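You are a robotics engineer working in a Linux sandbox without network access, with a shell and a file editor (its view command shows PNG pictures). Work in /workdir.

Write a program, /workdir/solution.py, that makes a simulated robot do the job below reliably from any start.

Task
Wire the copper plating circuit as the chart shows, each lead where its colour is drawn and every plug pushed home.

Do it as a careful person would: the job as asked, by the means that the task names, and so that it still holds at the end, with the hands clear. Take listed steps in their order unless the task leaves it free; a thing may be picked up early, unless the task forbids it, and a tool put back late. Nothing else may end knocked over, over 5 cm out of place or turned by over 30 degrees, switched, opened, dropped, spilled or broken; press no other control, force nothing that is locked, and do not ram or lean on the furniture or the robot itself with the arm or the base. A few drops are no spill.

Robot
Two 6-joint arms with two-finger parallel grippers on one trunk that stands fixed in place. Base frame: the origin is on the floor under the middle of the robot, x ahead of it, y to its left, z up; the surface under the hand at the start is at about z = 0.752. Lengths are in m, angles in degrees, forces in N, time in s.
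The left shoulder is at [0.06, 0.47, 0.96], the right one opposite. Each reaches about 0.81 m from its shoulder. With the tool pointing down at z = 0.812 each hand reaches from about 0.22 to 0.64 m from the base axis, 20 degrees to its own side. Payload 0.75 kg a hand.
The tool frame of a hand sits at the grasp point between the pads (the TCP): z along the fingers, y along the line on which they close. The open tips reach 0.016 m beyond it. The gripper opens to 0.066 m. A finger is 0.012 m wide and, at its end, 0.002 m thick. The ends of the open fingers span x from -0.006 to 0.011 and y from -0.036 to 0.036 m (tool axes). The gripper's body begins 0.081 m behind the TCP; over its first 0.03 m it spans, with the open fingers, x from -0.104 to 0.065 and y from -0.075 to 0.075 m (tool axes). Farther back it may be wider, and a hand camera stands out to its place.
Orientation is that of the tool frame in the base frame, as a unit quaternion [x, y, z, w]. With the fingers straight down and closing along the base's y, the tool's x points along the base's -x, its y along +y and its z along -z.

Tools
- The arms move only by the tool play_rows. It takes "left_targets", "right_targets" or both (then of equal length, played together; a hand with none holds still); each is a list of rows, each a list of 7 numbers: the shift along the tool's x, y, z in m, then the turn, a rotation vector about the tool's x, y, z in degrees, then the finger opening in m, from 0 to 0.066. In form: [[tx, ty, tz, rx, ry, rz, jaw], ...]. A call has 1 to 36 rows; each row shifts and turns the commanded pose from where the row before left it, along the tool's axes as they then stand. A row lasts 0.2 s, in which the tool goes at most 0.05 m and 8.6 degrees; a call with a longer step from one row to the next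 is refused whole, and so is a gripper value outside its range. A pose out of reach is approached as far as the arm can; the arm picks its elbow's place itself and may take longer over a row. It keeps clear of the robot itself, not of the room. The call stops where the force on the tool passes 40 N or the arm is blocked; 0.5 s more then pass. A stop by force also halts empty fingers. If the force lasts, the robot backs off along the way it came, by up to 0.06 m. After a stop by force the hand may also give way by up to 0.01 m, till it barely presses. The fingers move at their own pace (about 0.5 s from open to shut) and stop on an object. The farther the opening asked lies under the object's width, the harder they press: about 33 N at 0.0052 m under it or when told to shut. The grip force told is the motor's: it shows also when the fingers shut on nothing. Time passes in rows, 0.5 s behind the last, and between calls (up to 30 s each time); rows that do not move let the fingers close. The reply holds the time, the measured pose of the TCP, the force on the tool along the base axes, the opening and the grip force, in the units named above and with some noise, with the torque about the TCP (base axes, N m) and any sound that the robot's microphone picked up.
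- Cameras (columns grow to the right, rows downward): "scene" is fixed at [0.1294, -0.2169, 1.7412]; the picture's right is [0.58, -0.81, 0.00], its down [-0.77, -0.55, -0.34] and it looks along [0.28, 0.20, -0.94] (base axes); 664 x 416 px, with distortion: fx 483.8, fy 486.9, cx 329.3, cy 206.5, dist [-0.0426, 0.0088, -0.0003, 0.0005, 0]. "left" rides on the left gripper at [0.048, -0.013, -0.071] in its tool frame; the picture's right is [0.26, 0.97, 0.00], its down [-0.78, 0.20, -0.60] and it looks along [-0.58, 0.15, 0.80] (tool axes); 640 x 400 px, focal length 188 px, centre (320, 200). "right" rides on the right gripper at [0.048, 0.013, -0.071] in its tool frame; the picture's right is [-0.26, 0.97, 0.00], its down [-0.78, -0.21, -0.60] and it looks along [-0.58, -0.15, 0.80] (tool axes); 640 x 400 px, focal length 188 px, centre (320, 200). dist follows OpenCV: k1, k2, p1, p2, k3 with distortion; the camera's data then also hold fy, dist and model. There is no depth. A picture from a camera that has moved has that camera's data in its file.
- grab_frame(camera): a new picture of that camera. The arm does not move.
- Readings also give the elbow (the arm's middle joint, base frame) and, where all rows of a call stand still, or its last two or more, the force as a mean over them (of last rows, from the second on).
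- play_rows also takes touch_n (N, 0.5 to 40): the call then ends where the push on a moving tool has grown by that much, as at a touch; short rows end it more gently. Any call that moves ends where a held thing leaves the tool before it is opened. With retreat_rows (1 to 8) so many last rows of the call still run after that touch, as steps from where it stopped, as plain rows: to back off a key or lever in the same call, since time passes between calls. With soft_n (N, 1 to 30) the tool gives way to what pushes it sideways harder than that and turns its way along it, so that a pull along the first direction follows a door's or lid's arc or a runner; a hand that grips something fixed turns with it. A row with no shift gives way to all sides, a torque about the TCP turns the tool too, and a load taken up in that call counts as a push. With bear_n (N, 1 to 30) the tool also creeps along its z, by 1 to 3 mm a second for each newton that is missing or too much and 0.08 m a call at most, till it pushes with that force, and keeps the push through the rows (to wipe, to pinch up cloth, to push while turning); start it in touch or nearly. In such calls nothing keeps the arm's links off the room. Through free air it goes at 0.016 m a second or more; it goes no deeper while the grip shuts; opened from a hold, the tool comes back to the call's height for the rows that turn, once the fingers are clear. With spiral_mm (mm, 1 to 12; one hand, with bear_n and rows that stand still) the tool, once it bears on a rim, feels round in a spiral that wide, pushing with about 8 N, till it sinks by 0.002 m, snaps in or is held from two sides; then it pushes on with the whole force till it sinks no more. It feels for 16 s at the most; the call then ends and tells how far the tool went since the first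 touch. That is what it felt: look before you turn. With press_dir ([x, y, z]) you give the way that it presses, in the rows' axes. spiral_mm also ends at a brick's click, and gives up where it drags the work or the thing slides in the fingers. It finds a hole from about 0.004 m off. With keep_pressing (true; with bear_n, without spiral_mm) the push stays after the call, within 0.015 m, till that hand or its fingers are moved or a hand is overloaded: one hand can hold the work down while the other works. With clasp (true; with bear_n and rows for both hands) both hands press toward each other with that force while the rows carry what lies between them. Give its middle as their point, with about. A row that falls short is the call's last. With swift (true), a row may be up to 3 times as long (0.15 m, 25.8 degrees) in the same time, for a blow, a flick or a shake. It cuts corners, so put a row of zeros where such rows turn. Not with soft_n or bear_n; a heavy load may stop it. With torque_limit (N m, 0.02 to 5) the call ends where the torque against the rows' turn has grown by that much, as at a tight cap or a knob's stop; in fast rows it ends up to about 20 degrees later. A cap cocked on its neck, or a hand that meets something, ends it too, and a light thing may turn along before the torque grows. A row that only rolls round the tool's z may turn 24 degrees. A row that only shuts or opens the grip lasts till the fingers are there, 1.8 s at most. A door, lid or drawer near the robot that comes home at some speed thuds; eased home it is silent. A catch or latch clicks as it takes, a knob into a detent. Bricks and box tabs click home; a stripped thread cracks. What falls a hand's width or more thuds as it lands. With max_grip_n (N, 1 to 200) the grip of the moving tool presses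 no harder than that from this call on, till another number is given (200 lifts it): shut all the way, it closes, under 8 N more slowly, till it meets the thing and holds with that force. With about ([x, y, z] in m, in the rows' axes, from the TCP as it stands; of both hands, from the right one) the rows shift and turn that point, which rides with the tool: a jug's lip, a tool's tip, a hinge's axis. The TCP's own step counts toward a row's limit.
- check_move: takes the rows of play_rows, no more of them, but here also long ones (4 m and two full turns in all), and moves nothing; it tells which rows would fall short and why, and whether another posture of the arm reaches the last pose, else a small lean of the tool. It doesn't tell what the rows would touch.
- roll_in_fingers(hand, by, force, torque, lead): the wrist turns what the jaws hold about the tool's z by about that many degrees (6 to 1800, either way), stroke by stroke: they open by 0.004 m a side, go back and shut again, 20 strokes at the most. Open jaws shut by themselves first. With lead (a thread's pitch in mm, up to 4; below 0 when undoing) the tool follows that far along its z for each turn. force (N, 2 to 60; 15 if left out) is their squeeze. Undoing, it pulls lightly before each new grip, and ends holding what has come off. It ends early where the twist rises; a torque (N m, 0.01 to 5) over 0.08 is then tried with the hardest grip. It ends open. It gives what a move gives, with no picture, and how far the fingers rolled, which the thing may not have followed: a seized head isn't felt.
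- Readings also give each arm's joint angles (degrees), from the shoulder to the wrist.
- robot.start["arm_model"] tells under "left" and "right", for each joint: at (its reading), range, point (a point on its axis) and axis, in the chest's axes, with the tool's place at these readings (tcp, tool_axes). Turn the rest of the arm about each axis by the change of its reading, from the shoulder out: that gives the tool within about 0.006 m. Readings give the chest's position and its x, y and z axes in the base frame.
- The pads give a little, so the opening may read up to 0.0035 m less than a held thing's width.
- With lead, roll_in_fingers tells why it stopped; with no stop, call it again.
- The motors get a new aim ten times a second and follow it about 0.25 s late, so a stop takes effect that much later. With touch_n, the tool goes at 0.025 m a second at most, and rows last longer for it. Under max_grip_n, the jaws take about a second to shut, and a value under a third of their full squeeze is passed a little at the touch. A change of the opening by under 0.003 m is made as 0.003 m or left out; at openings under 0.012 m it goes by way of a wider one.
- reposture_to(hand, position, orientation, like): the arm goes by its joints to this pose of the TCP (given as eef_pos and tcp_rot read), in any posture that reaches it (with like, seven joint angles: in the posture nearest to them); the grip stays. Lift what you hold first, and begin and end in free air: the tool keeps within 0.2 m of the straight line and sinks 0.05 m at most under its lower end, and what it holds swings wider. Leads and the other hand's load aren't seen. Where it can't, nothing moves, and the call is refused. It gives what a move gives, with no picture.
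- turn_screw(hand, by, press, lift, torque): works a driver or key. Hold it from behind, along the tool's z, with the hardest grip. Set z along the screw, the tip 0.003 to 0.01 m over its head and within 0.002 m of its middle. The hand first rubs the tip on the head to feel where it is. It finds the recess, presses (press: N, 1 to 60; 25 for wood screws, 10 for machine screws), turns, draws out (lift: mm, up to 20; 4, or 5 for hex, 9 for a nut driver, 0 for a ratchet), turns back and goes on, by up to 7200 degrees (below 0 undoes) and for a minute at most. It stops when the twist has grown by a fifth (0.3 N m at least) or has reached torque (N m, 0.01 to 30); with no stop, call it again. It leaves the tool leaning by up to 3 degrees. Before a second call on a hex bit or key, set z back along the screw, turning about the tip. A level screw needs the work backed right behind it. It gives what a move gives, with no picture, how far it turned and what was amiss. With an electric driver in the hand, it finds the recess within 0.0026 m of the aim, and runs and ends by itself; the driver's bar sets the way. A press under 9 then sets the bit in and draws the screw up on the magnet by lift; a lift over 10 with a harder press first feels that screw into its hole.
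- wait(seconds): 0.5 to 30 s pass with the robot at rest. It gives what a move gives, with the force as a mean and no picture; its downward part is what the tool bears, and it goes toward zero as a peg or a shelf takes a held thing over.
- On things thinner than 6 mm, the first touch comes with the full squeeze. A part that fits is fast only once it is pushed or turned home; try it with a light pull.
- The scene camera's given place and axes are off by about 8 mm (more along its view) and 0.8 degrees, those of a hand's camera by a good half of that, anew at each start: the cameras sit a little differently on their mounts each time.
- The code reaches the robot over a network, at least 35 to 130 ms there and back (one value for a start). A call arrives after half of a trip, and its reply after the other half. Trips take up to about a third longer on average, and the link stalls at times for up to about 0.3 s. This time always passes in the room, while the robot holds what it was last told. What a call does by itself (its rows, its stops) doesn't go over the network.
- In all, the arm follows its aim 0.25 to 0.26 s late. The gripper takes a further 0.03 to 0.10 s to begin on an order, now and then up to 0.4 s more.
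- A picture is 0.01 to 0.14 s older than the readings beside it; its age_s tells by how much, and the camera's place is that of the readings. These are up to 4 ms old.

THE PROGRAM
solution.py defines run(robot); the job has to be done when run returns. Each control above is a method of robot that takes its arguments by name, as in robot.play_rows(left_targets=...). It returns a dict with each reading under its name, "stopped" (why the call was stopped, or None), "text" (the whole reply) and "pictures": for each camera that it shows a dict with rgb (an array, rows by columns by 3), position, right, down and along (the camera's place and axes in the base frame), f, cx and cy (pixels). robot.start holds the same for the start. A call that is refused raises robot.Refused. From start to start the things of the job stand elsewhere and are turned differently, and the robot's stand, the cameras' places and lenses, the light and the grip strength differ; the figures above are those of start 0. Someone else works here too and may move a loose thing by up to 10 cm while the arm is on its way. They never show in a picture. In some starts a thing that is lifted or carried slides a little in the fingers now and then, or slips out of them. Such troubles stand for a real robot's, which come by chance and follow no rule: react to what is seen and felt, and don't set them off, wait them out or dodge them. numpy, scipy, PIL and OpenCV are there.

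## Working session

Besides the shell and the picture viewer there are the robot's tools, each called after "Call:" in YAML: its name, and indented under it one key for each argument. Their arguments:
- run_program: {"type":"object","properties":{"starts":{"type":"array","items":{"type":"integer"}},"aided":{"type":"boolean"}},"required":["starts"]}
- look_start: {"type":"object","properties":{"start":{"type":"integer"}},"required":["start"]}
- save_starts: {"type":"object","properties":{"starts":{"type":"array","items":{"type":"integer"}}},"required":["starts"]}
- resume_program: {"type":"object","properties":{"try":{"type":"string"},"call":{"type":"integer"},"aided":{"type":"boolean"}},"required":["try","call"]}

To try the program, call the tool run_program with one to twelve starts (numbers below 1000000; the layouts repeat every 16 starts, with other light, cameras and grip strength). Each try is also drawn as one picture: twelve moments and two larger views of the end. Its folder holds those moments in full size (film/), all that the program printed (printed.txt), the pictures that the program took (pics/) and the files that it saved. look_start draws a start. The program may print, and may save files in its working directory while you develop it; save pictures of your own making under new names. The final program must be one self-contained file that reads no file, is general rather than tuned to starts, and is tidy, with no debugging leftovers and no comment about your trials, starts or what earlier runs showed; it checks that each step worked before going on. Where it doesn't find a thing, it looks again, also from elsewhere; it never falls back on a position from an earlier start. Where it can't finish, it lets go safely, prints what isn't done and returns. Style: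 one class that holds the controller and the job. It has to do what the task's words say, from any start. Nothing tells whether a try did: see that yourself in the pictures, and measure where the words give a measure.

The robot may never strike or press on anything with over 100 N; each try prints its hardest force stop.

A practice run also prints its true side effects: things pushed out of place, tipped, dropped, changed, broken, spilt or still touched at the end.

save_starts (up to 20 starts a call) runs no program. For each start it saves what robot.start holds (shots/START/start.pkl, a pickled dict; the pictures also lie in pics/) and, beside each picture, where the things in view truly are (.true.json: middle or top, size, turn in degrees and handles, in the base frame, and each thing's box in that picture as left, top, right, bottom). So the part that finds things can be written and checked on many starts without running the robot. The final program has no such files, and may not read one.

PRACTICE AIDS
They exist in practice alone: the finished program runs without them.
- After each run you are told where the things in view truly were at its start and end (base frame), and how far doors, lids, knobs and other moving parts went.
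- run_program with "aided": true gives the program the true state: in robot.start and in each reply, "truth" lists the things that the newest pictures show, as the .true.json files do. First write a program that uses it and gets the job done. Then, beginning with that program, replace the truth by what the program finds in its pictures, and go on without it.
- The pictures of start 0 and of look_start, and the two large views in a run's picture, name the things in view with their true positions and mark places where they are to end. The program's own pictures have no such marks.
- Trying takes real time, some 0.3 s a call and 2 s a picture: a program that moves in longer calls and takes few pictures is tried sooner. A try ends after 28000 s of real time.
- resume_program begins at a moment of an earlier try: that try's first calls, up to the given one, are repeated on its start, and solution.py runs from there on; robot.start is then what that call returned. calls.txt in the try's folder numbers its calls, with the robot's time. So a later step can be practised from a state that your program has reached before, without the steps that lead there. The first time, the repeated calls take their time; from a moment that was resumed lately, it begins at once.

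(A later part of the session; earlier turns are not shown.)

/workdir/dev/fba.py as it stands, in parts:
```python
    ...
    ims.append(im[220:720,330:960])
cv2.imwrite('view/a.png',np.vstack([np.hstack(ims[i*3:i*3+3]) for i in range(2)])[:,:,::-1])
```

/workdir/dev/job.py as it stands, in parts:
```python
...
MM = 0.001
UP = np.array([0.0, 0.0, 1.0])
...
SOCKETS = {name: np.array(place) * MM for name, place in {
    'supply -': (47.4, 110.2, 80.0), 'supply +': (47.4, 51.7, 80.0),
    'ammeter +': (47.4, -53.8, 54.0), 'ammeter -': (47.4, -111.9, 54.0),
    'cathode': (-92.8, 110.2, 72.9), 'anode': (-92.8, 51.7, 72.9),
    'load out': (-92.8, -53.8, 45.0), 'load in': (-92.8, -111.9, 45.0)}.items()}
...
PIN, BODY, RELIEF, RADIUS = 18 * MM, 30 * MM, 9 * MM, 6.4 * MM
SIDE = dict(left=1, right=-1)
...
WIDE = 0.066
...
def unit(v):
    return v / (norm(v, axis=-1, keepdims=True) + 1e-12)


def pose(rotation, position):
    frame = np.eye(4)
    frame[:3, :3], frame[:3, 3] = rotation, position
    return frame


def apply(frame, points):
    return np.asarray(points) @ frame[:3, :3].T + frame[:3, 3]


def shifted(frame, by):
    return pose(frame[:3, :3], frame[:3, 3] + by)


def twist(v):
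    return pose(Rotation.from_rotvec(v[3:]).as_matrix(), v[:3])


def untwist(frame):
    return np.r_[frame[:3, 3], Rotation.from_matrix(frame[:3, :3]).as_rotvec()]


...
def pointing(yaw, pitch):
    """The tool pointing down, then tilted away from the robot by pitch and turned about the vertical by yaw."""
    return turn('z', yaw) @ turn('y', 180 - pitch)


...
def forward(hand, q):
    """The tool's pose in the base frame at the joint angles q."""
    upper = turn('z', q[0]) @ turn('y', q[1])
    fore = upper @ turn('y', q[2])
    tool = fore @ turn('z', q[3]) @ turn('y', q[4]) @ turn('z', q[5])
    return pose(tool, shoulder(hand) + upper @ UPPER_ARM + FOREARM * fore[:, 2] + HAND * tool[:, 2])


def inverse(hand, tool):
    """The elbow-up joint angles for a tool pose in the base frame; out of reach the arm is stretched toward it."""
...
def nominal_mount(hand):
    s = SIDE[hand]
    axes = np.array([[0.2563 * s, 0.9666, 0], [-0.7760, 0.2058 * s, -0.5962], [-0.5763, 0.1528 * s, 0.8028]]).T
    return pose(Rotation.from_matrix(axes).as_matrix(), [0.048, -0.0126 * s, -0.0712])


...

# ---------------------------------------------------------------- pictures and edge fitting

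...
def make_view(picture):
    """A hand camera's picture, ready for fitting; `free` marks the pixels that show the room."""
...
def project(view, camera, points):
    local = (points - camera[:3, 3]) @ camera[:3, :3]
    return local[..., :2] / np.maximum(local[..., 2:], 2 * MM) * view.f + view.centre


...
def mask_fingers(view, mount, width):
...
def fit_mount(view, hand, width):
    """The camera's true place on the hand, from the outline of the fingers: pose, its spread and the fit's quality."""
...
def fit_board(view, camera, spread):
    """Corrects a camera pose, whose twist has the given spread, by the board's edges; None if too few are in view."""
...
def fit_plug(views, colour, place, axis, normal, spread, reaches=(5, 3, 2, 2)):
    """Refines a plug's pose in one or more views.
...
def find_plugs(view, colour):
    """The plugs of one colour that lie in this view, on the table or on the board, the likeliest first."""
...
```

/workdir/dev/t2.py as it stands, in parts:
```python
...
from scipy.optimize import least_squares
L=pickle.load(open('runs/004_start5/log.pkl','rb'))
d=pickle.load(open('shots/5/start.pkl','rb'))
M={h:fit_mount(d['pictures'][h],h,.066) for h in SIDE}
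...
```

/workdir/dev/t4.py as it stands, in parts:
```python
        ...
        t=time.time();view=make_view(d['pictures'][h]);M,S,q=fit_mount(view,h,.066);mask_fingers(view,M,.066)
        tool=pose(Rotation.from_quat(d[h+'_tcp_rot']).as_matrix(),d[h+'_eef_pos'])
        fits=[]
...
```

View /workdir/view/a0.png

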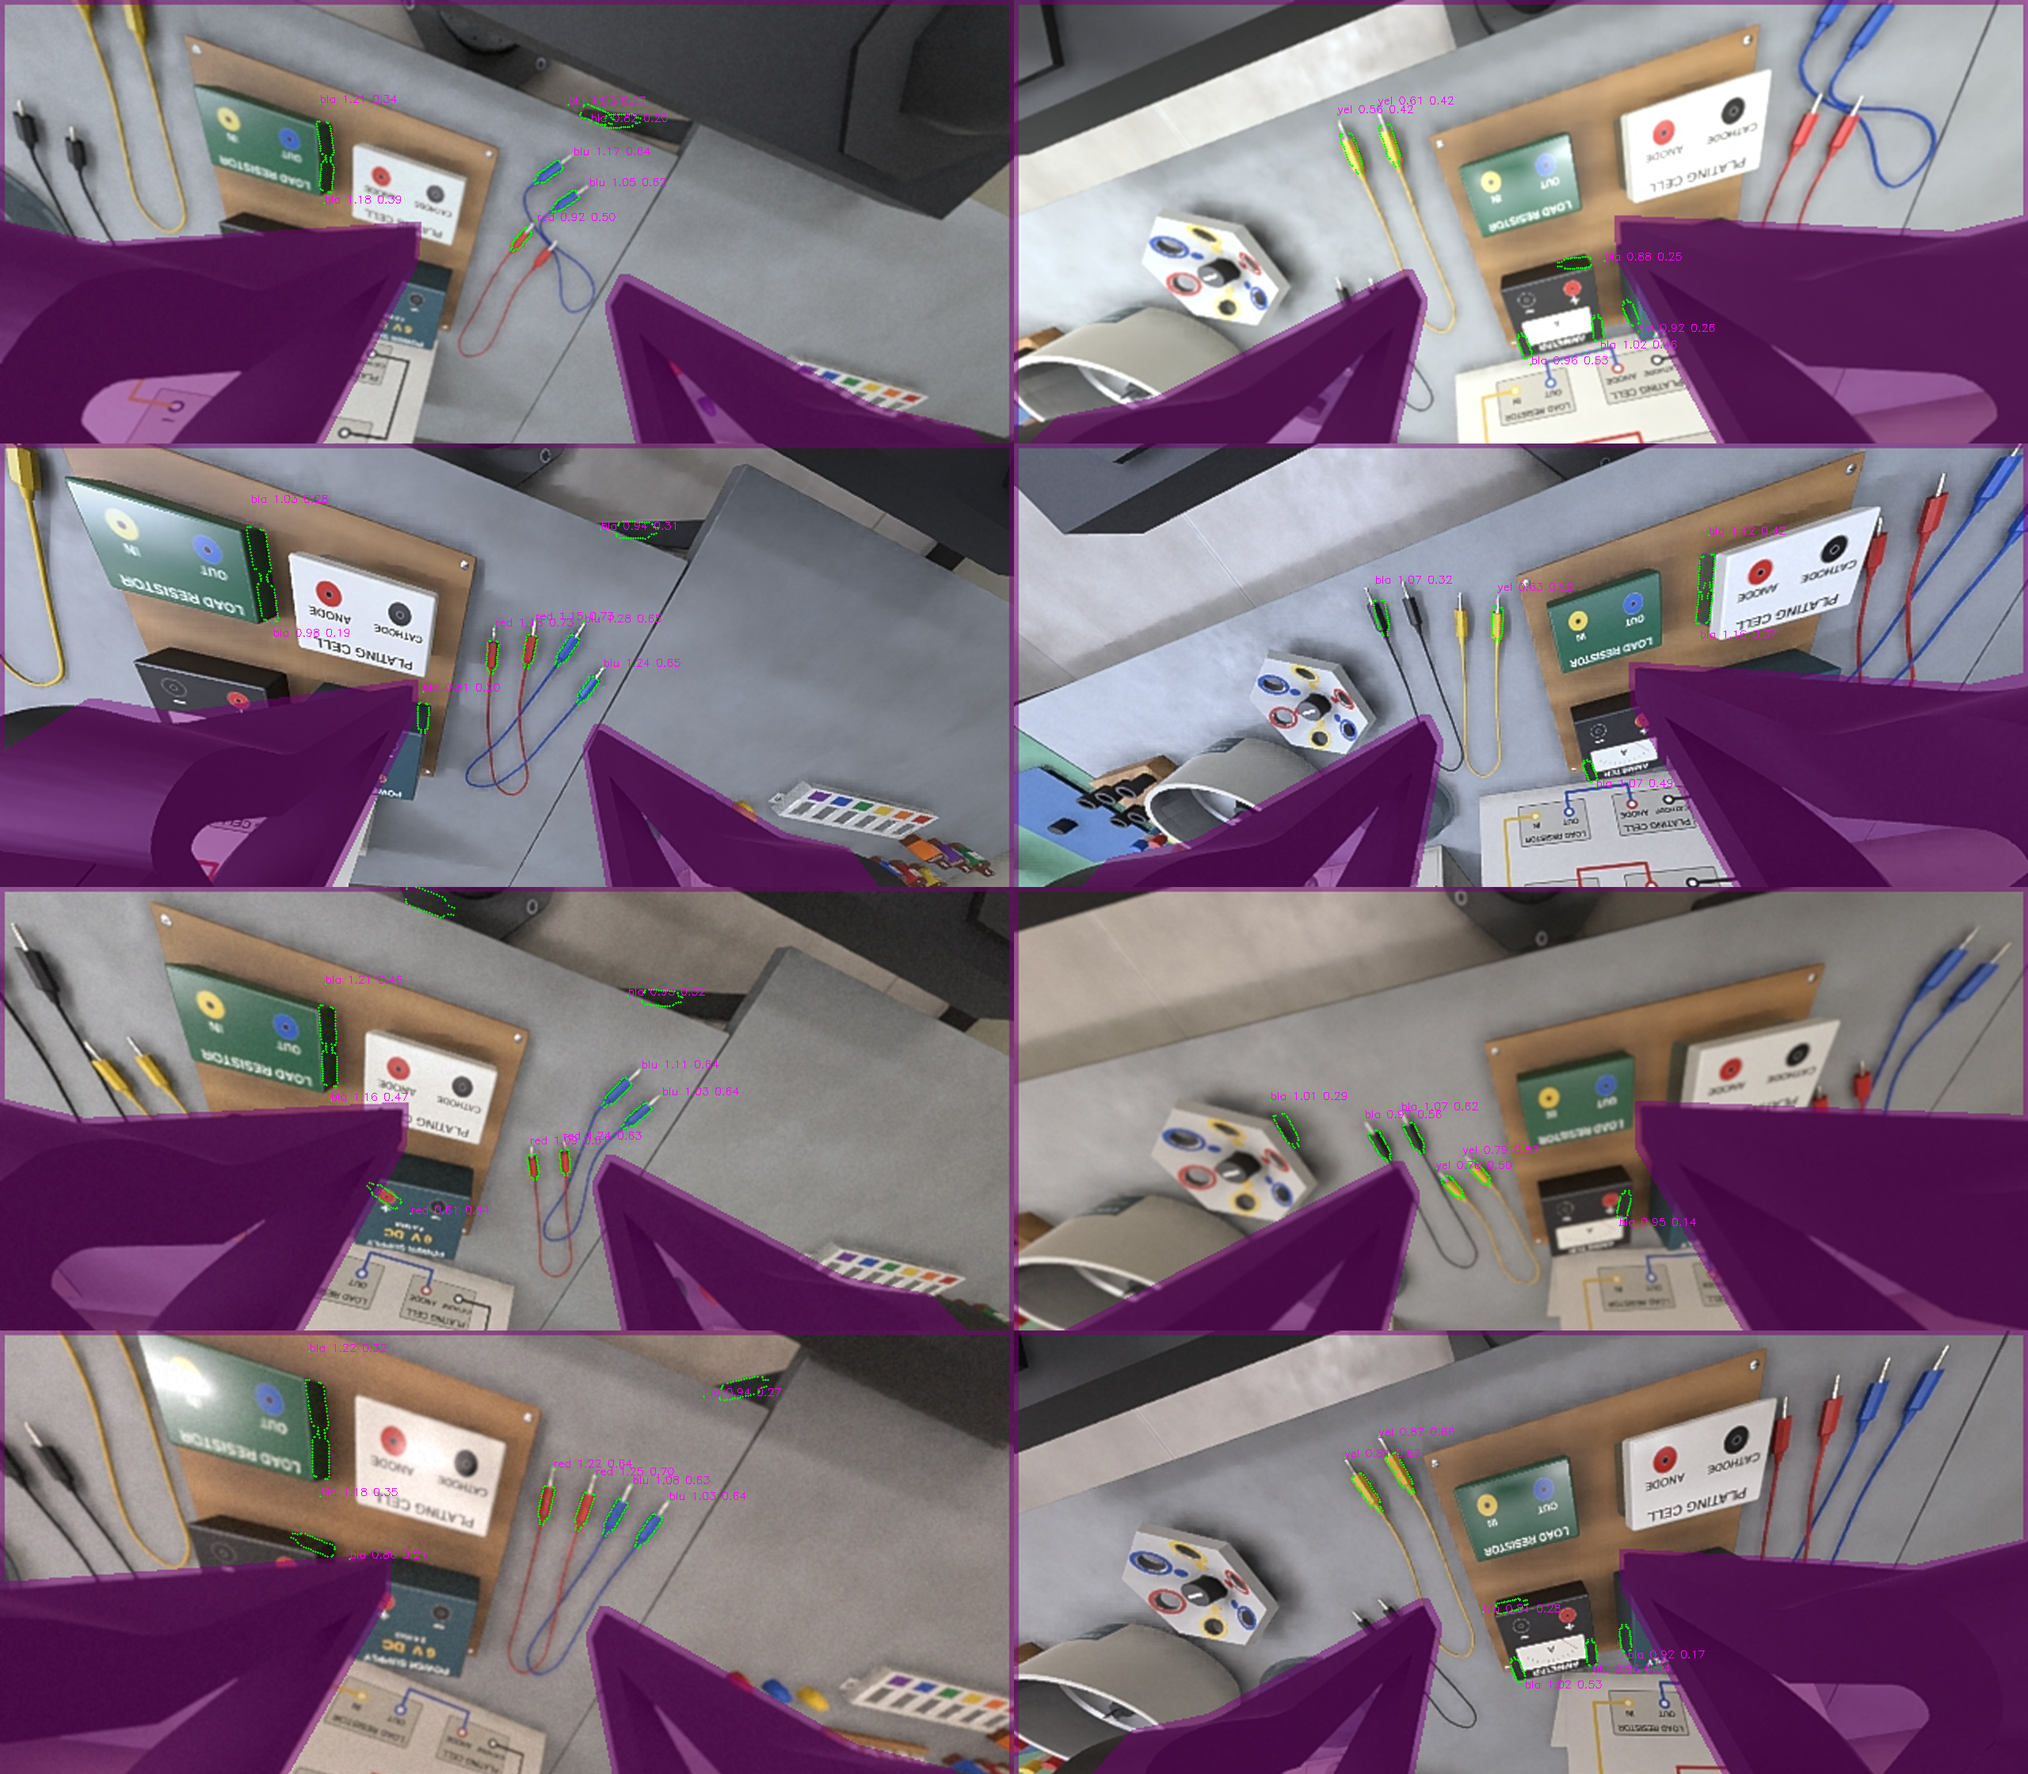

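```bash
cd /workdir; cat > dev/t5.py <<'E'
import sys,pickle; sys.path.insert(0,'dev')
from job import *
import itertools
L=pickle.load(open('runs/004_start5/log.pkl','rb'))
d=pickle.load(open('shots/5/start.pkl','rb'))
ML=fit_mount(make_view(d['pictures']['left']),'left',.066)[0]
off={'left':np.array([-1.15,-.46,0,1.68,-1.18,-.72]),'right':np.array([-2.1,-1.1,0,3.66,3.28,-.76])}
def tool(l,h): return forward(h,inverse(h,pose(Rotation.from_quat(l['last'][h+'_tcp_rot']).as_matrix(),l['last'][h+'_eef_pos']))+off[h])
ims=[]
for i in (43,44,45,46,47,48):
    l=L[i];v=make_view(l['pic']);cam=inv(tool(l,'right'))@tool(l,'left')@ML
    k=2.5;im=cv2.resize((255*(v.rgb/255)**.6).astype(np.uint8),None,fx=k,fy=k,interpolation=cv2.INTER_CUBIC)
    def px(p): return tuple(np.round(project(v,cam,np.array(p,float))*k).astype(int))
    ax=0 if abs(cam[1,3])>abs(cam[0,3]) else 1
    for z in np.arange(-.2,.021,.02):
        for x in np.arange(-.12,.121,.02):
            p=[0,0,z];p[ax]=x;cv2.circle(im,px(p),3 if abs(x)<1e-6 or abs(z)<1e-6 else 2,(255,0,0) if x>0.001 else (0,255,0),-1)
    c=px([0,0,-.09]);im=cv2.copyMakeBorder(im,400,400,400,400,0)[c[1]+50:c[1]+750,c[0]+50:c[0]+750].copy();cv2.putText(im,'xy'[ax]+str(np.round(cam[:3,3],2)),(5,25),0,.8,(255,255,0),2);ims.append(im)
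cv2.imwrite('view/a.png',np.vstack([np.hstack(ims[:3]),np.hstack(ims[3:])])[:,:,::-1])
E
python3 dev/t5.py
```

```text
(no output)
```

View /workdir/view/a.png

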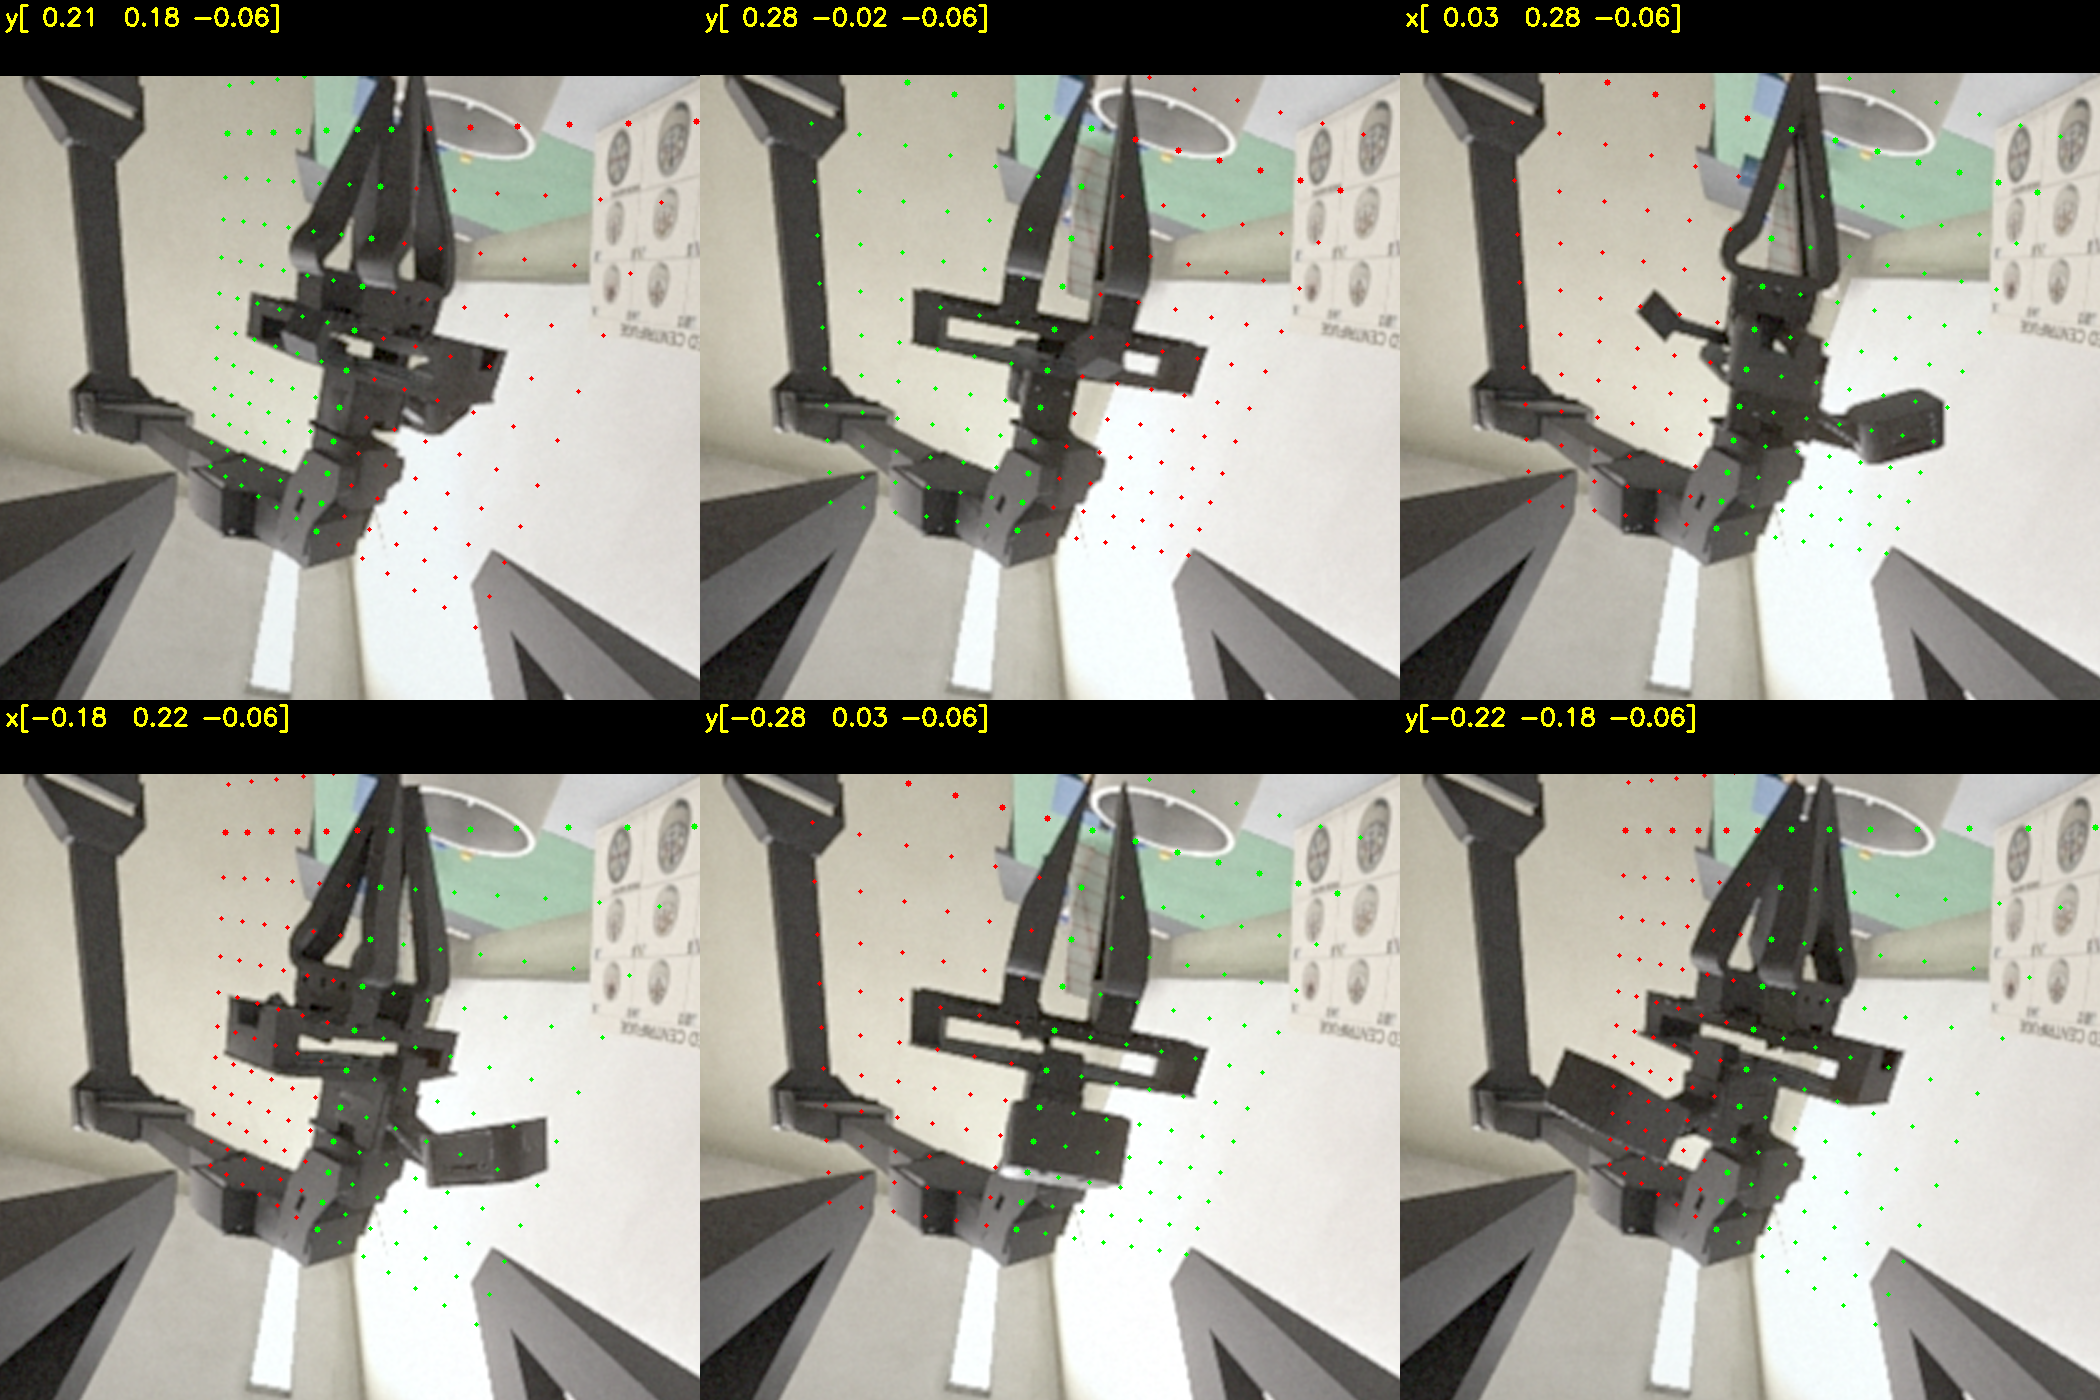

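```bash
cd /workdir/dev/src; cat > d_job.py <<'E'

# ---------------------------------------------------------------- the robot and the job

# Spread of the unknowns of an arm: the board's pose, then each joint's offset and its change with the joint's angle.
MODEL_SPREAD = np.r_[0.03, 0.035, 0.008, 0.012, 0.012, 0.04, [2.5] * 6, [0.012] * 6]
VIEW_SPREAD = np.array([1.5 * MM] * 3 + [0.005] * 3)
# By how much friction keeps each joint behind its command when it goes up and when it goes down.
LAG_RISING = np.array([-0.2, -0.7, -0.42, -0.35, -0.35, -0.4])
LAG_FALLING = np.array([0.2, 1.3, 0.6, 0.35, 0.4, 0.4])
GRIP_POINT = np.array([2.0, 0.0, 9.5]) * MM
GRIP_BACK = 17 * MM


class Wiring:
    def __init__(self, robot):
        self.robot, self.reading = robot, robot.start
        self.arms = {hand: SimpleNamespace(hand=hand, command=self.read_tool(hand), jaw=WIDE, mount=nominal_mount(hand),
                                           board=None, errors=np.zeros(18), covariance=np.eye(18)) for hand in SIDE}

    def note(self, *words):
        pass

    # ---- where the arms truly are

    def read_tool(self, hand):
        return pose(Rotation.from_quat(self.reading[hand + '_tcp_rot']).as_matrix(), self.reading[hand + '_eef_pos'])

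    def joints(self, arm):
        return inverse(arm.hand, self.read_tool(arm.hand))

    def width(self, arm):
        return self.reading[arm.hand + '_gripper_width']

    @staticmethod
    def calibration(arm, q, errors):
        """The board's pose in the base frame, and what has to be added to the joint readings q."""
        errors, s = errors * MODEL_SPREAD, SIDE[arm.hand]
        return arm.board @ twist(errors[:6]), errors[6:12] + errors[12:] * (q - [-45 * s, 25, 90, 0, 70, -45 * s])

    def tool_at(self, arm, q, errors=None):
        board, offsets = self.calibration(arm, q, arm.errors if errors is None else errors)
        return inv(board) @ forward(arm.hand, q + offsets)

    def tool(self, arm):
        return self.tool_at(arm, self.joints(arm))

    def joints_for(self, arm, tool):
        q = inverse(arm.hand, self.calibration(arm, np.zeros(6), arm.errors)[0] @ tool)
        return q - self.calibration(arm, q, arm.errors)[1]

    def predict_camera(self, arm):
        """The camera's pose by the arm's model, its slopes over the model's unknowns, and its covariance."""
        q = self.joints(arm)
        camera = self.tool_at(arm, q) @ arm.mount
        slopes = np.stack([untwist(inv(camera) @ self.tool_at(arm, q, arm.errors + step) @ arm.mount) * 1e3
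                           for step in np.eye(18) * 1e-3], 1)
        return camera, slopes, slopes @ arm.covariance @ slopes.T + np.diag(VIEW_SPREAD ** 2)

    def place_view(self, arm, view, learn=True):
        """Gives a view its camera pose; where it shows the board, the arm's model learns from it."""
        view.camera, slopes, covariance = self.predict_camera(arm)
        fit = fit_board(view, view.camera, np.linalg.cholesky(covariance))
        view.fit, view.anchored = fit, fit is not None and fit.quality > 0.35 and fit.surprise < 30
        if view.anchored:
            view.camera = view.camera @ twist(fit.twist)
            if learn:
                gain = arm.covariance @ slopes.T @ inv(covariance)
                arm.errors = arm.errors + gain @ fit.twist
                arm.covariance = arm.covariance - gain @ (covariance - fit.covariance) @ gain.T
        view.tool = view.camera @ inv(arm.mount)
        return view

    def look(self, arm):
        view = make_view(self.robot.grab_frame(camera=arm.hand)['pictures'][arm.hand])
        mask_fingers(view, arm.mount, self.width(arm))
        return self.place_view(arm, view)

    def find_board(self, arm, view):
        arm.mount, _, quality = fit_mount(view, arm.hand, self.width(arm))
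        mask_fingers(view, arm.mount, self.width(arm))
        scores = {}
        for y in (-0.24, -0.16, -0.08, 0.0, 0.08, 0.16):
            arm.board = pose(np.eye(3), [0.44, y, 0.74])
            if self.place_view(arm, view, learn=False).anchored:
                scores[y] = view.fit.score
        arm.board = pose(np.eye(3), [0.44, max(scores, key=scores.get), 0.74])
        return self.place_view(arm, view)

    # ---- moving

    def play(self, arm, commands, **options):
        """Sends the arm through commanded poses in the base frame; False if it was stopped on the way."""
        for first in range(0, len(commands), 36):
            rows = []
            for command in commands[first:first + 36]:
                step, arm.command = untwist(inv(arm.command) @ command), command
                rows.append([*map(float, step[:3]), *map(float, np.degrees(step[3:])), float(arm.jaw)])
            self.reading = self.robot.play_rows(**{arm.hand + '_targets': rows}, **options)
            if self.reading['stopped'] or 'out of reach' in self.reading['text']:
                arm.command = self.read_tool(arm.hand)
                return False
        return True

    def move(self, arm, *tools, speed=0.16, rest=0, **options):
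        """Moves the true tool through poses along straight lines, leading each joint by its friction."""
        q = self.joints(arm)
        here, path = self.tool_at(arm, q), [q]
        for tool in tools:
            start, end = path[-1], self.joints_for(arm, tool)
            count = int(max(norm(tool[:3, 3] - here[:3, 3]) / (0.2 * speed), np.abs(end - start).max() / 5.5)) + 1
            for share in (np.arange(count) + 1) / count:
                turned = self.tool_at(arm, start + (end - start) * share)[:3, :3]
                path.append(self.joints_for(arm, pose(turned, here[:3, 3] + (tool[:3, 3] - here[:3, 3]) * share)))
            here = tool
        lag = np.clip(q - inverse(arm.hand, arm.command), 1.7 * LAG_RISING, 1.7 * LAG_FALLING)
        commands = [arm.command]
        for before, after in zip(path, path[1:]):
            change = after - before
            full = np.where(change > 0, np.minimum(lag, LAG_RISING), np.maximum(lag, LAG_FALLING))
            lag = lag + (full - lag) * np.minimum(np.abs(change) / 0.25, 1)
            last, step = commands[-1], untwist(inv(commands[-1]) @ forward(arm.hand, after - lag))
            count = int(max(norm(step[:3]) / 0.045, np.degrees(norm(step[3:])) / 8.2)) + 1
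            commands += [last @ twist(step * (i + 1) / count) for i in range(count)]
        return self.play(arm, commands[1:] + commands[-1:] * rest, **options)

    def settle(self, arm, tool, tolerance=1.2 * MM, tries=3):
        for _ in range(tries):
            if norm(self.tool(arm)[:3, 3] - tool[:3, 3]) > tolerance:
                self.move(arm, tool, rest=1)

    def set_jaw(self, arm, width, rows=3, **options):
        arm.jaw = width
        self.play(arm, [arm.command] * rows, **options)

    def grasp_pose(self, plug, tilt):
        a = plug.axis
        up = unit(UP - a * (a @ UP))
        c, s = np.cos(np.radians(tilt)), np.sin(np.radians(tilt))
        x, z = a * c + up * s, a * s - up * c
        rotation = np.array([x, np.cross(z, x), z]).T
        return pose(rotation, plug.place - a * GRIP_BACK - rotation @ GRIP_POINT)
E
cat > ../build.sh <<'E'
cd /workdir/dev/src; cat [a-z]_*.py > ../job.py
E
sh ../build.sh; cat > ../dbg.py <<'E'
import sys,pickle,time; sys.path.insert(0,'/workdir/dev')
from job import *
np.set_printoptions(precision=1,suppress=True,linewidth=200)
def mm(v): return np.round(np.asarray(v)*1000,1)
class Tap:
    def __init__(s,robot): s.r=robot;s.start=robot.start;s.Refused=robot.Refused;s.n=0;s.pic=None
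    def __getattr__(s,name):
        def call(**kw):
            s.n+=1;o=getattr(s.r,name)(**kw)
            if name=='grab_frame': s.pic=o['pictures'][kw['camera']];s.truth=o.get('truth')
            return o
        return call
class Debug(Wiring):
    verbose=True
    def __init__(s,robot):
        super().__init__(Tap(robot));s.views=[]
    def note(s,*w): print('  *',*w)
    def play(s,arm,commands,**kw):
        ok=super().play(arm,commands,**kw);h=arm.hand;r=s.reading
        extra=[l for l in r['text'].split('\n') if not l.startswith(('left_','right_','chest','clock')) and 'joints allow' not in l]
        if s.verbose or extra or not ok: print('#%d'%s.robot.n,h,len(commands),'t',r['clock'],'at',mm(s.tool(arm)[:3,3]),'lag',np.round(s.joints(arm)-inverse(h,arm.command),1),'F',r[h+'_ft_force'],'w',r[h+'_gripper_width'],r[h+'_finger_force'],kw or '',r['stopped'] or '',extra or '')
        return ok
    def move(s,arm,*tools,**kw):
        ok=super().move(arm,*tools,**kw)
        if s.verbose: print('     miss',mm(s.tool(arm)[:3,3]-tools[-1][:3,3]),np.degrees(untwist(s.tool(arm)@inv(tools[-1]))[3:]),'q',np.round(s.joints(arm)))
        return ok
    def look(s,arm,*a,**k):
        v=super().look(arm,*a,**k);f=v.fit
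        print('#%d'%s.robot.n,'look',len(s.views),arm.hand,v.anchored,f and ('q %.2f n %d s %.1f'%(f.quality,f.count,f.surprise),mm(f.twist[:3]),np.degrees(f.twist[3:])))
        v.index=len(s.views)
        s.views.append(dict(pic=s.robot.pic,truth=s.robot.truth,hand=arm.hand,camera=v.camera,mount=arm.mount,width=s.width(arm),call=s.robot.n,anchored=v.anchored,model=s.tool(arm)))
        return v
    def save(s): pickle.dump(s.views,open('views.pkl','wb'))
def restore(d):
    v=make_view(d['pic']);v.camera=d['camera'];v.tool=d['camera']@inv(d['mount']);mask_fingers(v,d['mount'],d['width']);return v
def show(p): return '%s %s yaw %.1f pitch %.1f q %.2f sh %.2f like %.2f'%(p.colour,mm(p.place),np.degrees(np.arctan2(-p.axis[1],-p.axis[0])),np.degrees(np.arcsin(p.axis[2])),p.quality,p.shown,getattr(p,'likeness',0))
E
cat > /workdir/solution.py <<'E'
import sys
sys.path.insert(0, '/workdir/dev')
from dbg import *
def run(robot):
    c = Debug(robot)
    try: go(c, robot)
    finally: c.save()
def go(c, robot):
    L, R = c.arms['left'], c.arms['right']
    for a in (L, R): c.find_board(a, make_view(robot.start['pictures'][a.hand]))
    c.move(R, pose(pointing(0, 0), [-.1, -.36, .28]))
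    for p, yaw, pitch in [([0, .05, .2], -10, 40), ([-.05, .12, .2], 0, 5), ([-.06, .24, .17], 0, -20)]:
        c.move(L, pose(pointing(yaw, pitch), p), rest=1); v = c.look(L)
    plugs = [p for p in find_plugs(v, 'red') if p.likeness > .8]
    for p in plugs: print(show(p))
    plug = plugs[0]
    L.jaw = .036
    for h in (.06, .025):
        G = c.grasp_pose(plug, 32)
        c.move(L, shifted(G, [0, 0, h]), rest=1); v = c.look(L)
        plug = fit_plug([v], 'red', plug.place, plug.axis, UP, np.array([4e-3, 3e-3, 2e-3, .1, .02])); print(show(plug))
    G = c.grasp_pose(plug, 32)
    c.move(L, shifted(G, [0, 0, .008]), speed=.06, rest=1); c.settle(L, shifted(G, [0, 0, .008]))
    c.move(L, shifted(G, [0, 0, -.001]), speed=.04, rest=1); v = c.look(L)
    plug = fit_plug([v], 'red', plug.place, plug.axis, UP, np.array([4e-3, 3e-3, 2e-3, .1, .02])); print(show(plug))
    c.set_jaw(L, 0.0, 4); v = c.look(L)
    plug = fit_plug([v], 'red', plug.place, plug.axis, UP, np.array([4e-3, 3e-3, 2e-3, .1, .02])); print(show(plug))
    held = inv(v.tool) @ pose(np.eye(3), plug.place); place, axis = held[:3, 3], held[:3, :3] @ plug.axis
    print('held', mm(place), np.round(axis * 100, 1))
    c.move(L, shifted(G, [0, 0, .07]), rest=1); v = c.look(L)
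    def refit(v):
        p = fit_plug([v], 'red', apply(v.tool, place), v.tool[:3, :3] @ axis, v.tool[:3, :3] @ np.cross(axis, [0, 1, 0]), np.array([3e-3, 1e-3, 2e-3, .03, .08]))
        print('held', mm(apply(inv(v.tool), p.place)), np.round(v.tool[:3, :3].T @ p.axis * 100, 1), show(p))
    refit(v)
    pitch = np.degrees(np.arctan2(axis[0], axis[2]))
    Rm = pointing(-5, pitch)
    S = SOCKETS['supply +']
    I = pose(Rm, S - Rm @ (place + PIN * axis))
    c.move(L, shifted(G, [0, 0, .18]), shifted(I, [0, 0, .07]), shifted(I, [0, 0, .03]), rest=1); refit(c.look(L))
    c.move(L, shifted(I, [0, 0, .012]), speed=.05, rest=1); refit(c.look(L))
    c.move(L, shifted(I, [0, 0, .004]), speed=.03, rest=1); c.settle(L, shifted(I, [0, 0, .004])); refit(c.look(L))
    c.play(L, [L.command] * 5, bear_n=20, spiral_mm=5, press_dir=[float(x) for x in axis]); refit(c.look(L))
    print(c.reading['text'])
    robot.grab_frame(camera='scene')
    c.set_jaw(L, .036, 4); c.look(L)
    T = c.tool(L)
    c.move(L, shifted(T, -T[:3, 2] * .04 + [0, 0, .01]), rest=1); c.look(L)
    c.move(L, pose(pointing(0, 10), [-.03, .12, .22]), rest=1); c.look(L)
    c.move(L, pose(pointing(0, 0), [-.1, .36, .28]))
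    robot.grab_frame(camera='scene')
E
```

```text
(no output)
```

Call:
run_program:
  starts: [5]
  aided: true

```text
start 5: the program ran to its end; ended at 60 s after 41 calls; force stops 0; side effects: none; picture: runs/005_start5/film.png
truly, at the start (base frame, m): red test lead middle [0.48, 0.239, 0.743]; red banana plug middle [0.335, 0.242, 0.747], turned -83.0 degrees; red banana plug middle [0.341, 0.2, 0.747], turned -78.0 degrees; yellow test lead middle [0.427, -0.249, 0.743]; yellow banana plug middle [0.292, -0.195, 0.747], turned -103.0 degrees; yellow banana plug middle [0.282, -0.237, 0.747], turned -103.0 degrees; blue test lead middle [0.46, 0.329, 0.743]; blue banana plug middle [0.31, 0.347, 0.747], turned -97.0 degrees; blue banana plug middle [0.326, 0.3, 0.747], turned -80.0 degrees; black test lead middle [0.485, -0.354, 0.742]; black banana plug middle [0.359, -0.302, 0.747], turned -118.0 degrees; black banana plug middle [0.338, -0.341, 0.747], turned -118.0 degrees; centrifuge rotor middle [0.335, -0.475, 0.761], turned -90.0 degrees
truly, at the end (base frame, m): red test lead middle [0.479, 0.177, 0.779]; red banana plug middle [0.338, 0.258, 0.747], turned 63.0 degrees; red banana plug middle [0.452, 0.07, 0.831], turned -142.0 degrees; yellow test lead middle [0.427, -0.249, 0.743]; yellow banana plug middle [0.292, -0.195, 0.747], turned -103.0 degrees; yellow banana plug middle [0.282, -0.237, 0.747], turned -103.0 degrees; blue test lead middle [0.46, 0.329, 0.743]; blue banana plug middle [0.31, 0.347, 0.747], turned -97.0 degrees; blue banana plug middle [0.326, 0.3, 0.747], turned -80.0 degrees; black test lead middle [0.485, -0.354, 0.742]; black banana plug middle [0.359, -0.302, 0.747], turned -118.0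 degrees; black banana plug middle [0.338, -0.341, 0.747], turned -118.0 degrees; centrifuge rotor middle [0.335, -0.475, 0.761], turned -90.0 degrees; centrifuge lid middle [0.555, -0.475, 0.777], turned -90.0 degrees; red bottle cap middle [0.515, 0.588, 0.76], turned -90.0 degrees; bench centrifuge middle [0.445, -0.675, 0.796], turned -90.0 degrees
ed [ 46.9  51.6 102.4] yaw 43.7 pitch -89.6 q 0.09 sh 0.75 like 0.00
#31 left 5 t 49.0 at [ 53.4  46.2 121.3] lag [ 1.2  3.7 -0.1  6.3 -1.2 -6.9] F [-2.6, 4.0, 9.2] w 0.0122 30.9 {'bear_n': 20, 'spiral_mm': 5, 'press_dir': [0.8531131058815338, -0.0058060352632635205, 0.5216937018267366]}  ['the left tool went since the first touch: [0.0098, 0.0024, -0.0027]']
#32 look 11 left True ('q 0.40 n 238 s 0.1', array([ 0. , -0.3,  0. ]), array([-0., -0., -0.]))
held [19.9  2.9 19.3] [85.4 -0.5 52.1] red [60.7 47.  94.2] yaw 123.0 pitch -86.4 q 0.06 sh 0.75 like 0.00
clock: 49.0
left_eef_pos: [0.4788, 0.0572, 0.8638]
left_tcp_rot: [0.017, 0.865, -0.029, 0.501]
left_ft_force: [-2.6, 4.0, 9.2]
left_mean force: [-0.96, 0.7, 8.33]
left_wrist_torque: [0.01, 0.04, 0.0]
left_gripper_width: 0.0122
left_finger_force: 30.9
left_joint angles: [58.3, 39.6, 0.0, 89.8, -85.2, 44.7, 119.6]
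left_elbow: [0.184, 0.2678, 1.153]
right_eef_pos: [0.3177, -0.3562, 1.0234]
right_tcp_rot: [-0.008, 0.999, -0.015, 0.045]
right_ft_force: [0.9, 1.1, -0.3]
right_mean force: [1.14, 0.75, -0.09]
right_wrist_torque: [0.01, 0.04, -0.02]
right_gripper_width: 0.066
right_finger_force: 0.2
right_joint angles: [26.5, -16.6, 0.0, 114.7, -3.8, 78.2, 26.2]
right_elbow: [0.034, -0.4831, 1.264]
left joints allow a turn about the tool's z of: [290.0, -50.0]
the left tool went since the first touch: [0.0098, 0.0024, -0.0027]
chest position: [-0.0001, -0.0, 0.96]
chest axes: [[1.0, 0.0, 0.0001], [0.0, 1.0, 0.0], [-0.0001, 0.0, 1.0]]
#33 left 4 t 51.8 at [ 53.2  46.  121.4] lag [ 1.2  3.7 -0.   6.5 -1.4 -7. ] F [-1.2, 1.4, -0.2] w 0.0361 0.0   
#34 look 12 left True ('q 0.40 n 235 s 0.1', array([ 0. , -0.3,  0.3]), array([-0.1,  0. ,  0. ]))
#35 left 3 t 53.2 at [ 24.5  55.5 109.1] lag [ 1.5  6.9  0.5  6.4 -2.2 -7.8] F [3.7, -5.0, -2.9] w 0.0361 0.1   
     miss [  5.9   5.2 -41.7] [ 0.3  0.4 -0.4] q [ -61.   38.   97.   88.   46. -126.]
#36 look 13 left True ('q 0.40 n 309 s 0.3', array([ 0.5, -0.4,  0.4]), array([-0.1,  0.1, -0. ]))
#37 left 16 t 57.3 at [-25.3 125.  181. ] lag [ 0.9  4.   4.4  0.3 -7.3  0.3] F [4.3, -6.2, -0.6] w 0.0361 0.1   
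     miss [  4.7   5.  -39. ] [-0.2  0.4 -0.7] q [-48.  23.  85.   6.  67. -50.]
#38 look 14 left True ('q 0.56 n 453 s 0.1', array([0. , 0.2, 0.1]), array([ 0. , -0.1, -0. ]))
#39 left 9 t 60.0 at [-95.  365.3 241.8] lag [ 1.7  3.5  5.7 -0.4 -9.1  2.1] F [4.8, -1.8, -0.4] w 0.0361 0.1   
     miss [  5.    5.3 -38.2] [-1.  -0.7 -0.5] q [-21. -12. 118.  -2.  74. -20.]
```

```bash
cd /workdir; cat runs/005_start5/printed.txt | sed 's/array//g' | head -70; cat > dev/mont.py <<'E'
import sys,pickle; sys.path.insert(0,'/workdir/dev')
from dbg import *
V=pickle.load(open(sys.argv[1]+'/views.pkl','rb'));idx=eval(sys.argv[2]);crop=eval(sys.argv[3]) if len(sys.argv)>3 else (0,0,640,400,1,3)
x0,y0,x1,y1,k,n=crop
ims=[]
for i in idx:
    im=cv2.resize(V[i]['pic']['rgb'][y0:y1,x0:x1],None,fx=k,fy=k,interpolation=cv2.INTER_CUBIC);cv2.putText(im,str(i),(5,22),0,.7,(255,0,255),2);ims.append(im)
while len(ims)%n: ims.append(ims[0]*0)
cv2.imwrite('/workdir/view/a.png',np.vstack([np.hstack(ims[i:i+n]) for i in range(0,len(ims),n)])[:,:,::-1])
E
python3 dev/mont.py runs/005_start5 "range(3,15)" "(170,0,490,280,1.5,4)"
```

```text
#1 right 7 t 4.6 at [-100.4 -359.3  282.8] lag [ 0.1  0.7 -0.5  0.8  0.3  0.2] F [3.3, 1.9, 1.8] w 0.066 0.0   
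     miss [-0.4  0.7  2.8] [ 0.7 -0.4  0. ] q [ 27. -16. 114.  -4.  78.  27.]
#2 left 9 t 7.0 at [  0.6  50.5 200.4] lag [-0.1 -0.7 -0.5 -0.4  0.6  0.2] F [0.1, -1.1, 2.8] w 0.066 0.0   
     miss [0.6 0.5 0.4] [-0.1  0.   0.3] q [-59.  25.  86.  40.  49. -72.]
#3 look 0 left True ('q 0.65 n 351 s 0.5', ([-2.8, -0.5, -1.9]), ([ 0.1, -0.4, -0.5]))
#4 left 8 t 9.5 at [-50.8 120.9 198.1] lag [-0.1  1.4 -0.2  0.1 -0.3 -0.2] F [4.2, -6.4, -0.1] w 0.066 0.2   
     miss [-0.8  0.9 -1.9] [ 0.1  0.4 -0.1] q [-49.  22.  83.   2.  74. -50.]
#5 look 1 left True ('q 0.58 n 474 s 0.4', ([ 0.4, -0.2,  0.5]), ([0.2, 0. , 0.1]))
#6 left 5 t 11.4 at [-60.5 239.5 169.7] lag [-0.   1.3 -0.3 -0.2 -0.4  0. ] F [5.0, -4.0, -0.9] w 0.066 0.0   
     miss [-0.5 -0.5 -0.3] [-0.5  0.3 -0. ] q [-31.  20.  94. -12.  85. -28.]
#7 look 2 left True ('q 0.51 n 293 s 0.4', ([ 1. , -1.8,  0.5]), ([ 0., -0.,  0.]))
red [-89.  197.7   6.4] yaw 11.7 pitch 0.0 q 0.70 sh 1.00 like 1.30
red [-95.5 240.8   6.4] yaw 7.8 pitch 0.0 q 0.71 sh 1.00 like 1.30
#8 left 5 t 13.2 at [-64.7 199.9  75.3] lag [-0.2 -0.9  0.4 -0.2  0.2  0.3] F [-4.3, 3.1, 1.6] w 0.0361 0.1   
     miss [ 1.1 -2.7  1.9] [-0.5 -0.2  0.4] q [-31.  37.  89. -23.  80. -34.]
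#9 look 3 left True ('q 0.41 n 118 s 0.4', ([0.5, 0.3, 0.1]), ([ 0.2, -0. , -0. ]))
red [-88.7 197.5   6.6] yaw 12.0 pitch 0.0 q 0.65 sh 1.00 like 0.00
#10 left 3 t 14.7 at [-65.4 202.5  37.8] lag [-0.1 -0.8 -0.4 -0.4  0.2  0.2] F [0.7, -0.5, 1.9] w 0.0361 0.0   
     miss [ 0.2  0.  -0.8] [-0.4 -0.1 -0.3] q [-31.  41.  90. -23.  76. -32.]
#11 look 4 left False None
red [-88.  197.3   7.1] yaw 12.1 pitch 0.0 q 0.61 sh 1.00 like 0.00
#12 left 3 t 16.0 at [-62.5 201.6  22.6] lag [-0.  -0.9  0.4 -0.1  0.  -0. ] F [-5.3, 2.7, 1.7] w 0.0361 0.1   
     miss [ 2.3 -0.7  0.5] [-0.1 -0.6  0. ] q [-31.  43.  89. -23.  74. -32.]
#13 left 2 t 17.0 at [-65.1 201.   21.9] lag [ 0.  -0.7 -0.2 -0.3 -0.2 -0.1] F [-1.5, 0.5, 1.5] w 0.0361 0.0   
     miss [-0.3 -1.2 -0.2] [-0.3  0.3  0.3] q [-31.  43.  89. -24.  75. -32.]
#14 left 2 t 18.0 at [-65.6 202.4  20.9] lag [ 0.   0.9 -0.3 -0.4  0.1  0.1] F [4.3, -3.2, -2.8] w 0.0361 0.1   
     miss [-0.7  0.2 -1.2] [ 0.   0.1 -0.2] q [-31.  43.  89. -24.  74. -32.]
#15 left 2 t 19.0 at [-65.6 202.4  21. ] lag [-0.1  1.3 -0.1 -0.4 -0.1  0.5] F [1.0, -0.9, -3.1] w 0.0361 0.1   
     miss [-0.7  0.2 -1.1] [ 0.   0.1 -0.2] q [-31.  43.  89. -24.  74. -32.]
#16 left 2 t 20.0 at [-63.4 201.1  14.2] lag [-0.1 -0.9  0.5 -0.   0.1 -0.1] F [-4.1, 2.5, 2.2] w 0.0361 0.0   
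     miss [ 1.4 -1.2  1.1] [-0.3 -0.5 -0.3] q [-31.  44.  89. -24.  73. -31.]
#17 look 5 left False None
red [-88.  197.2   7.5] yaw 12.1 pitch 0.0 q 0.58 sh 1.00 like 0.00
#18 left 4 t 21.7 at [-61.5 199.9  13.8] lag [-0.1 -0.7  0.  -0.1  0.1  0. ] F [-4.8, 3.1, 2.6] w 0.0122 31.1   
#19 look 6 left False None
red [-87.6 197.1   7.5] yaw 12.2 pitch 0.0 q 0.07 sh 0.75 like 0.00
held [19.   2.7 19. ] [85.3 -0.6 52.2]
#20 left 4 t 23.3 at [-65.3 203.   82.4] lag [-0.1  1.5  0.4 -0.2 -0.3 -0.1] F [-0.1, 0.2, -3.3] w 0.0122 31.4   
     miss [-0.5  0.7 -1.7] [0.5 0.3 0.3] q [-31.  36.  89. -23.  82. -35.]
#21 look 7 left True ('q 0.45 n 153 s 0.5', ([ 0.3,  0.2, -0.1]), ([0.2, 0.1, 0. ]))
held [19.   2.6 19. ] [85.4 -0.6 52. ] red [-91.8 200.4  76.7] yaw 12.8 pitch 1.1 q 0.09 sh 0.75 like 0.00
#22 left 25 t 29.1 at [ 41.   49.7 154.9] lag [-0.2 -0.8 -0.6 -0.8  0.4  0.7] F [-1.0, -0.5, 2.0] w 0.0122 30.6   
     miss [0.1 0.  0.8] [-0.1  0.2  0.1] q [ -60.   35.   90.   76.   47. -108.]
#23 look 8 left True ('q 0.49 n 226 s 0.3', ([-0.4, -0.1,  0.5]), ([-0.2, -0.1,  0. ]))
held [18.9  2.7 19. ] [85.5 -0.5 51.9] red [ 48.1  51.3 129.4] yaw 74.6 pitch -89.7 q 0.08 sh 0.75 like 0.00
#24 left 3 t 30.5 at [ 41.5  50.6 135.8] lag [-0.1 -0.8 -0.5 -0.5  0.4  0.5] F [-0.2, -1.4, 2.0] w 0.0122 31.2   
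     miss [ 0.6  0.9 -0.3] [-0.1  0.   0.1] q [ -59.   37.   90.   78.   46. -112.]
#25 look 9 left True ('q 0.46 n 246 s 0.3', ([ 0. , -0.7,  0. ]), ([-0.1, -0.1,  0.1]))
held [18.9  2.7 18.9] [85.4 -0.6 52. ] red [ 48.1  52.5 109.4] yaw 82.4 pitch -89.7 q 0.07 sh 0.75 like 0.00
#26 left 3 t 32.0 at [ 41.   50.9 125.4] lag [ 0.1 -0.5 -0.4 -0.5  0.6  0.4] F [-2.0, 2.3, 1.9] w 0.0122 31.1   
     miss [ 0.1  1.3 -2.7] [0.3 0.1 0.2] q [ -59.   38.   90.   79.   46. -113.]
#27 left 2 t 33.0 at [ 40.4  49.  125.1] lag [ 0.1  1.6 -0.3 -0.5  0.3  0.3] F [1.7, -3.9, -2.2] w 0.0122 30.9   
     miss [-0.5 -0.6 -3. ] [ 0.3  0.2 -0.4] q [ -60.   38.   90.   79.   46. -113.]
#28 left 2 t 34.0 at [ 41.4  50.6 126.8] lag [ 0.1  1.8 -0.1  0.4 -0.1 -0.2] F [3.1, -5.7, -3.7] w 0.0122 31.5   
     miss [ 0.5  1.  -1.3] [ 0.2 -0.4 -0. ] q [ -59.   38.   91.   80.   46. -114.]
#29 left 2 t 35.0 at [ 40.2  49.6 128.4] lag [ 0.1  1.6  0.7  0.2  0.  -0.1] F [0.6, -0.7, -4.1] w 0.0122 31.3   
     miss [-0.7 -0.1  0.3] [-0.   0.2 -0.2] q [ -59.   37.   91.   79.   46. -113.]
#30 look 10 left True ('q 0.46 n 261 s 0.2', ([-0.2, -0.3,  0.3]), ([-0.1,  0.1,  0. ]))
held [18.9  2.7 18.9] [85.4 -0.6 51.9] red [ 46.9  51.6 102.4] yaw 43.7 pitch -89.6 q 0.09 sh 0.75 like 0.00
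#31 left 5 t 49.0 at [ 53.4  46.2 121.3] lag [ 1.2  3.7 -0.1  6.3 -1.2 -6.9] F [-2.6, 4.0, 9.2] w 0.0122 30.9 {'bear_n': 20, 'spiral_mm': 5, 'press_dir': [0.8531131058815338, -0.0058060352632635205, 0.5216937018267366]}  ['the left tool went since the first touch: [0.0098, 0.0024, -0.0027]']
#32 look 11 left True ('q 0.40 n 238 s 0.1', ([ 0. , -0.3,  0. ]), ([-0., -0., -0.]))
held [19.9  2.9 19.3] [85.4 -0.5 52.1] red [60.7 47.  94.2] yaw 123.0 pitch -86.4 q 0.06 sh 0.75 like 0.00
clock: 49.0
left_eef_pos: [0.4788, 0.0572, 0.8638]
left_tcp_rot: [0.017, 0.865, -0.029, 0.501]
left_ft_force: [-2.6, 4.0, 9.2]
left_mean force: [-0.96, 0.7, 8.33]
left_wrist_torque: [0.01, 0.04, 0.0]
left_gripper_width: 0.0122
left_finger_force: 30.9
```

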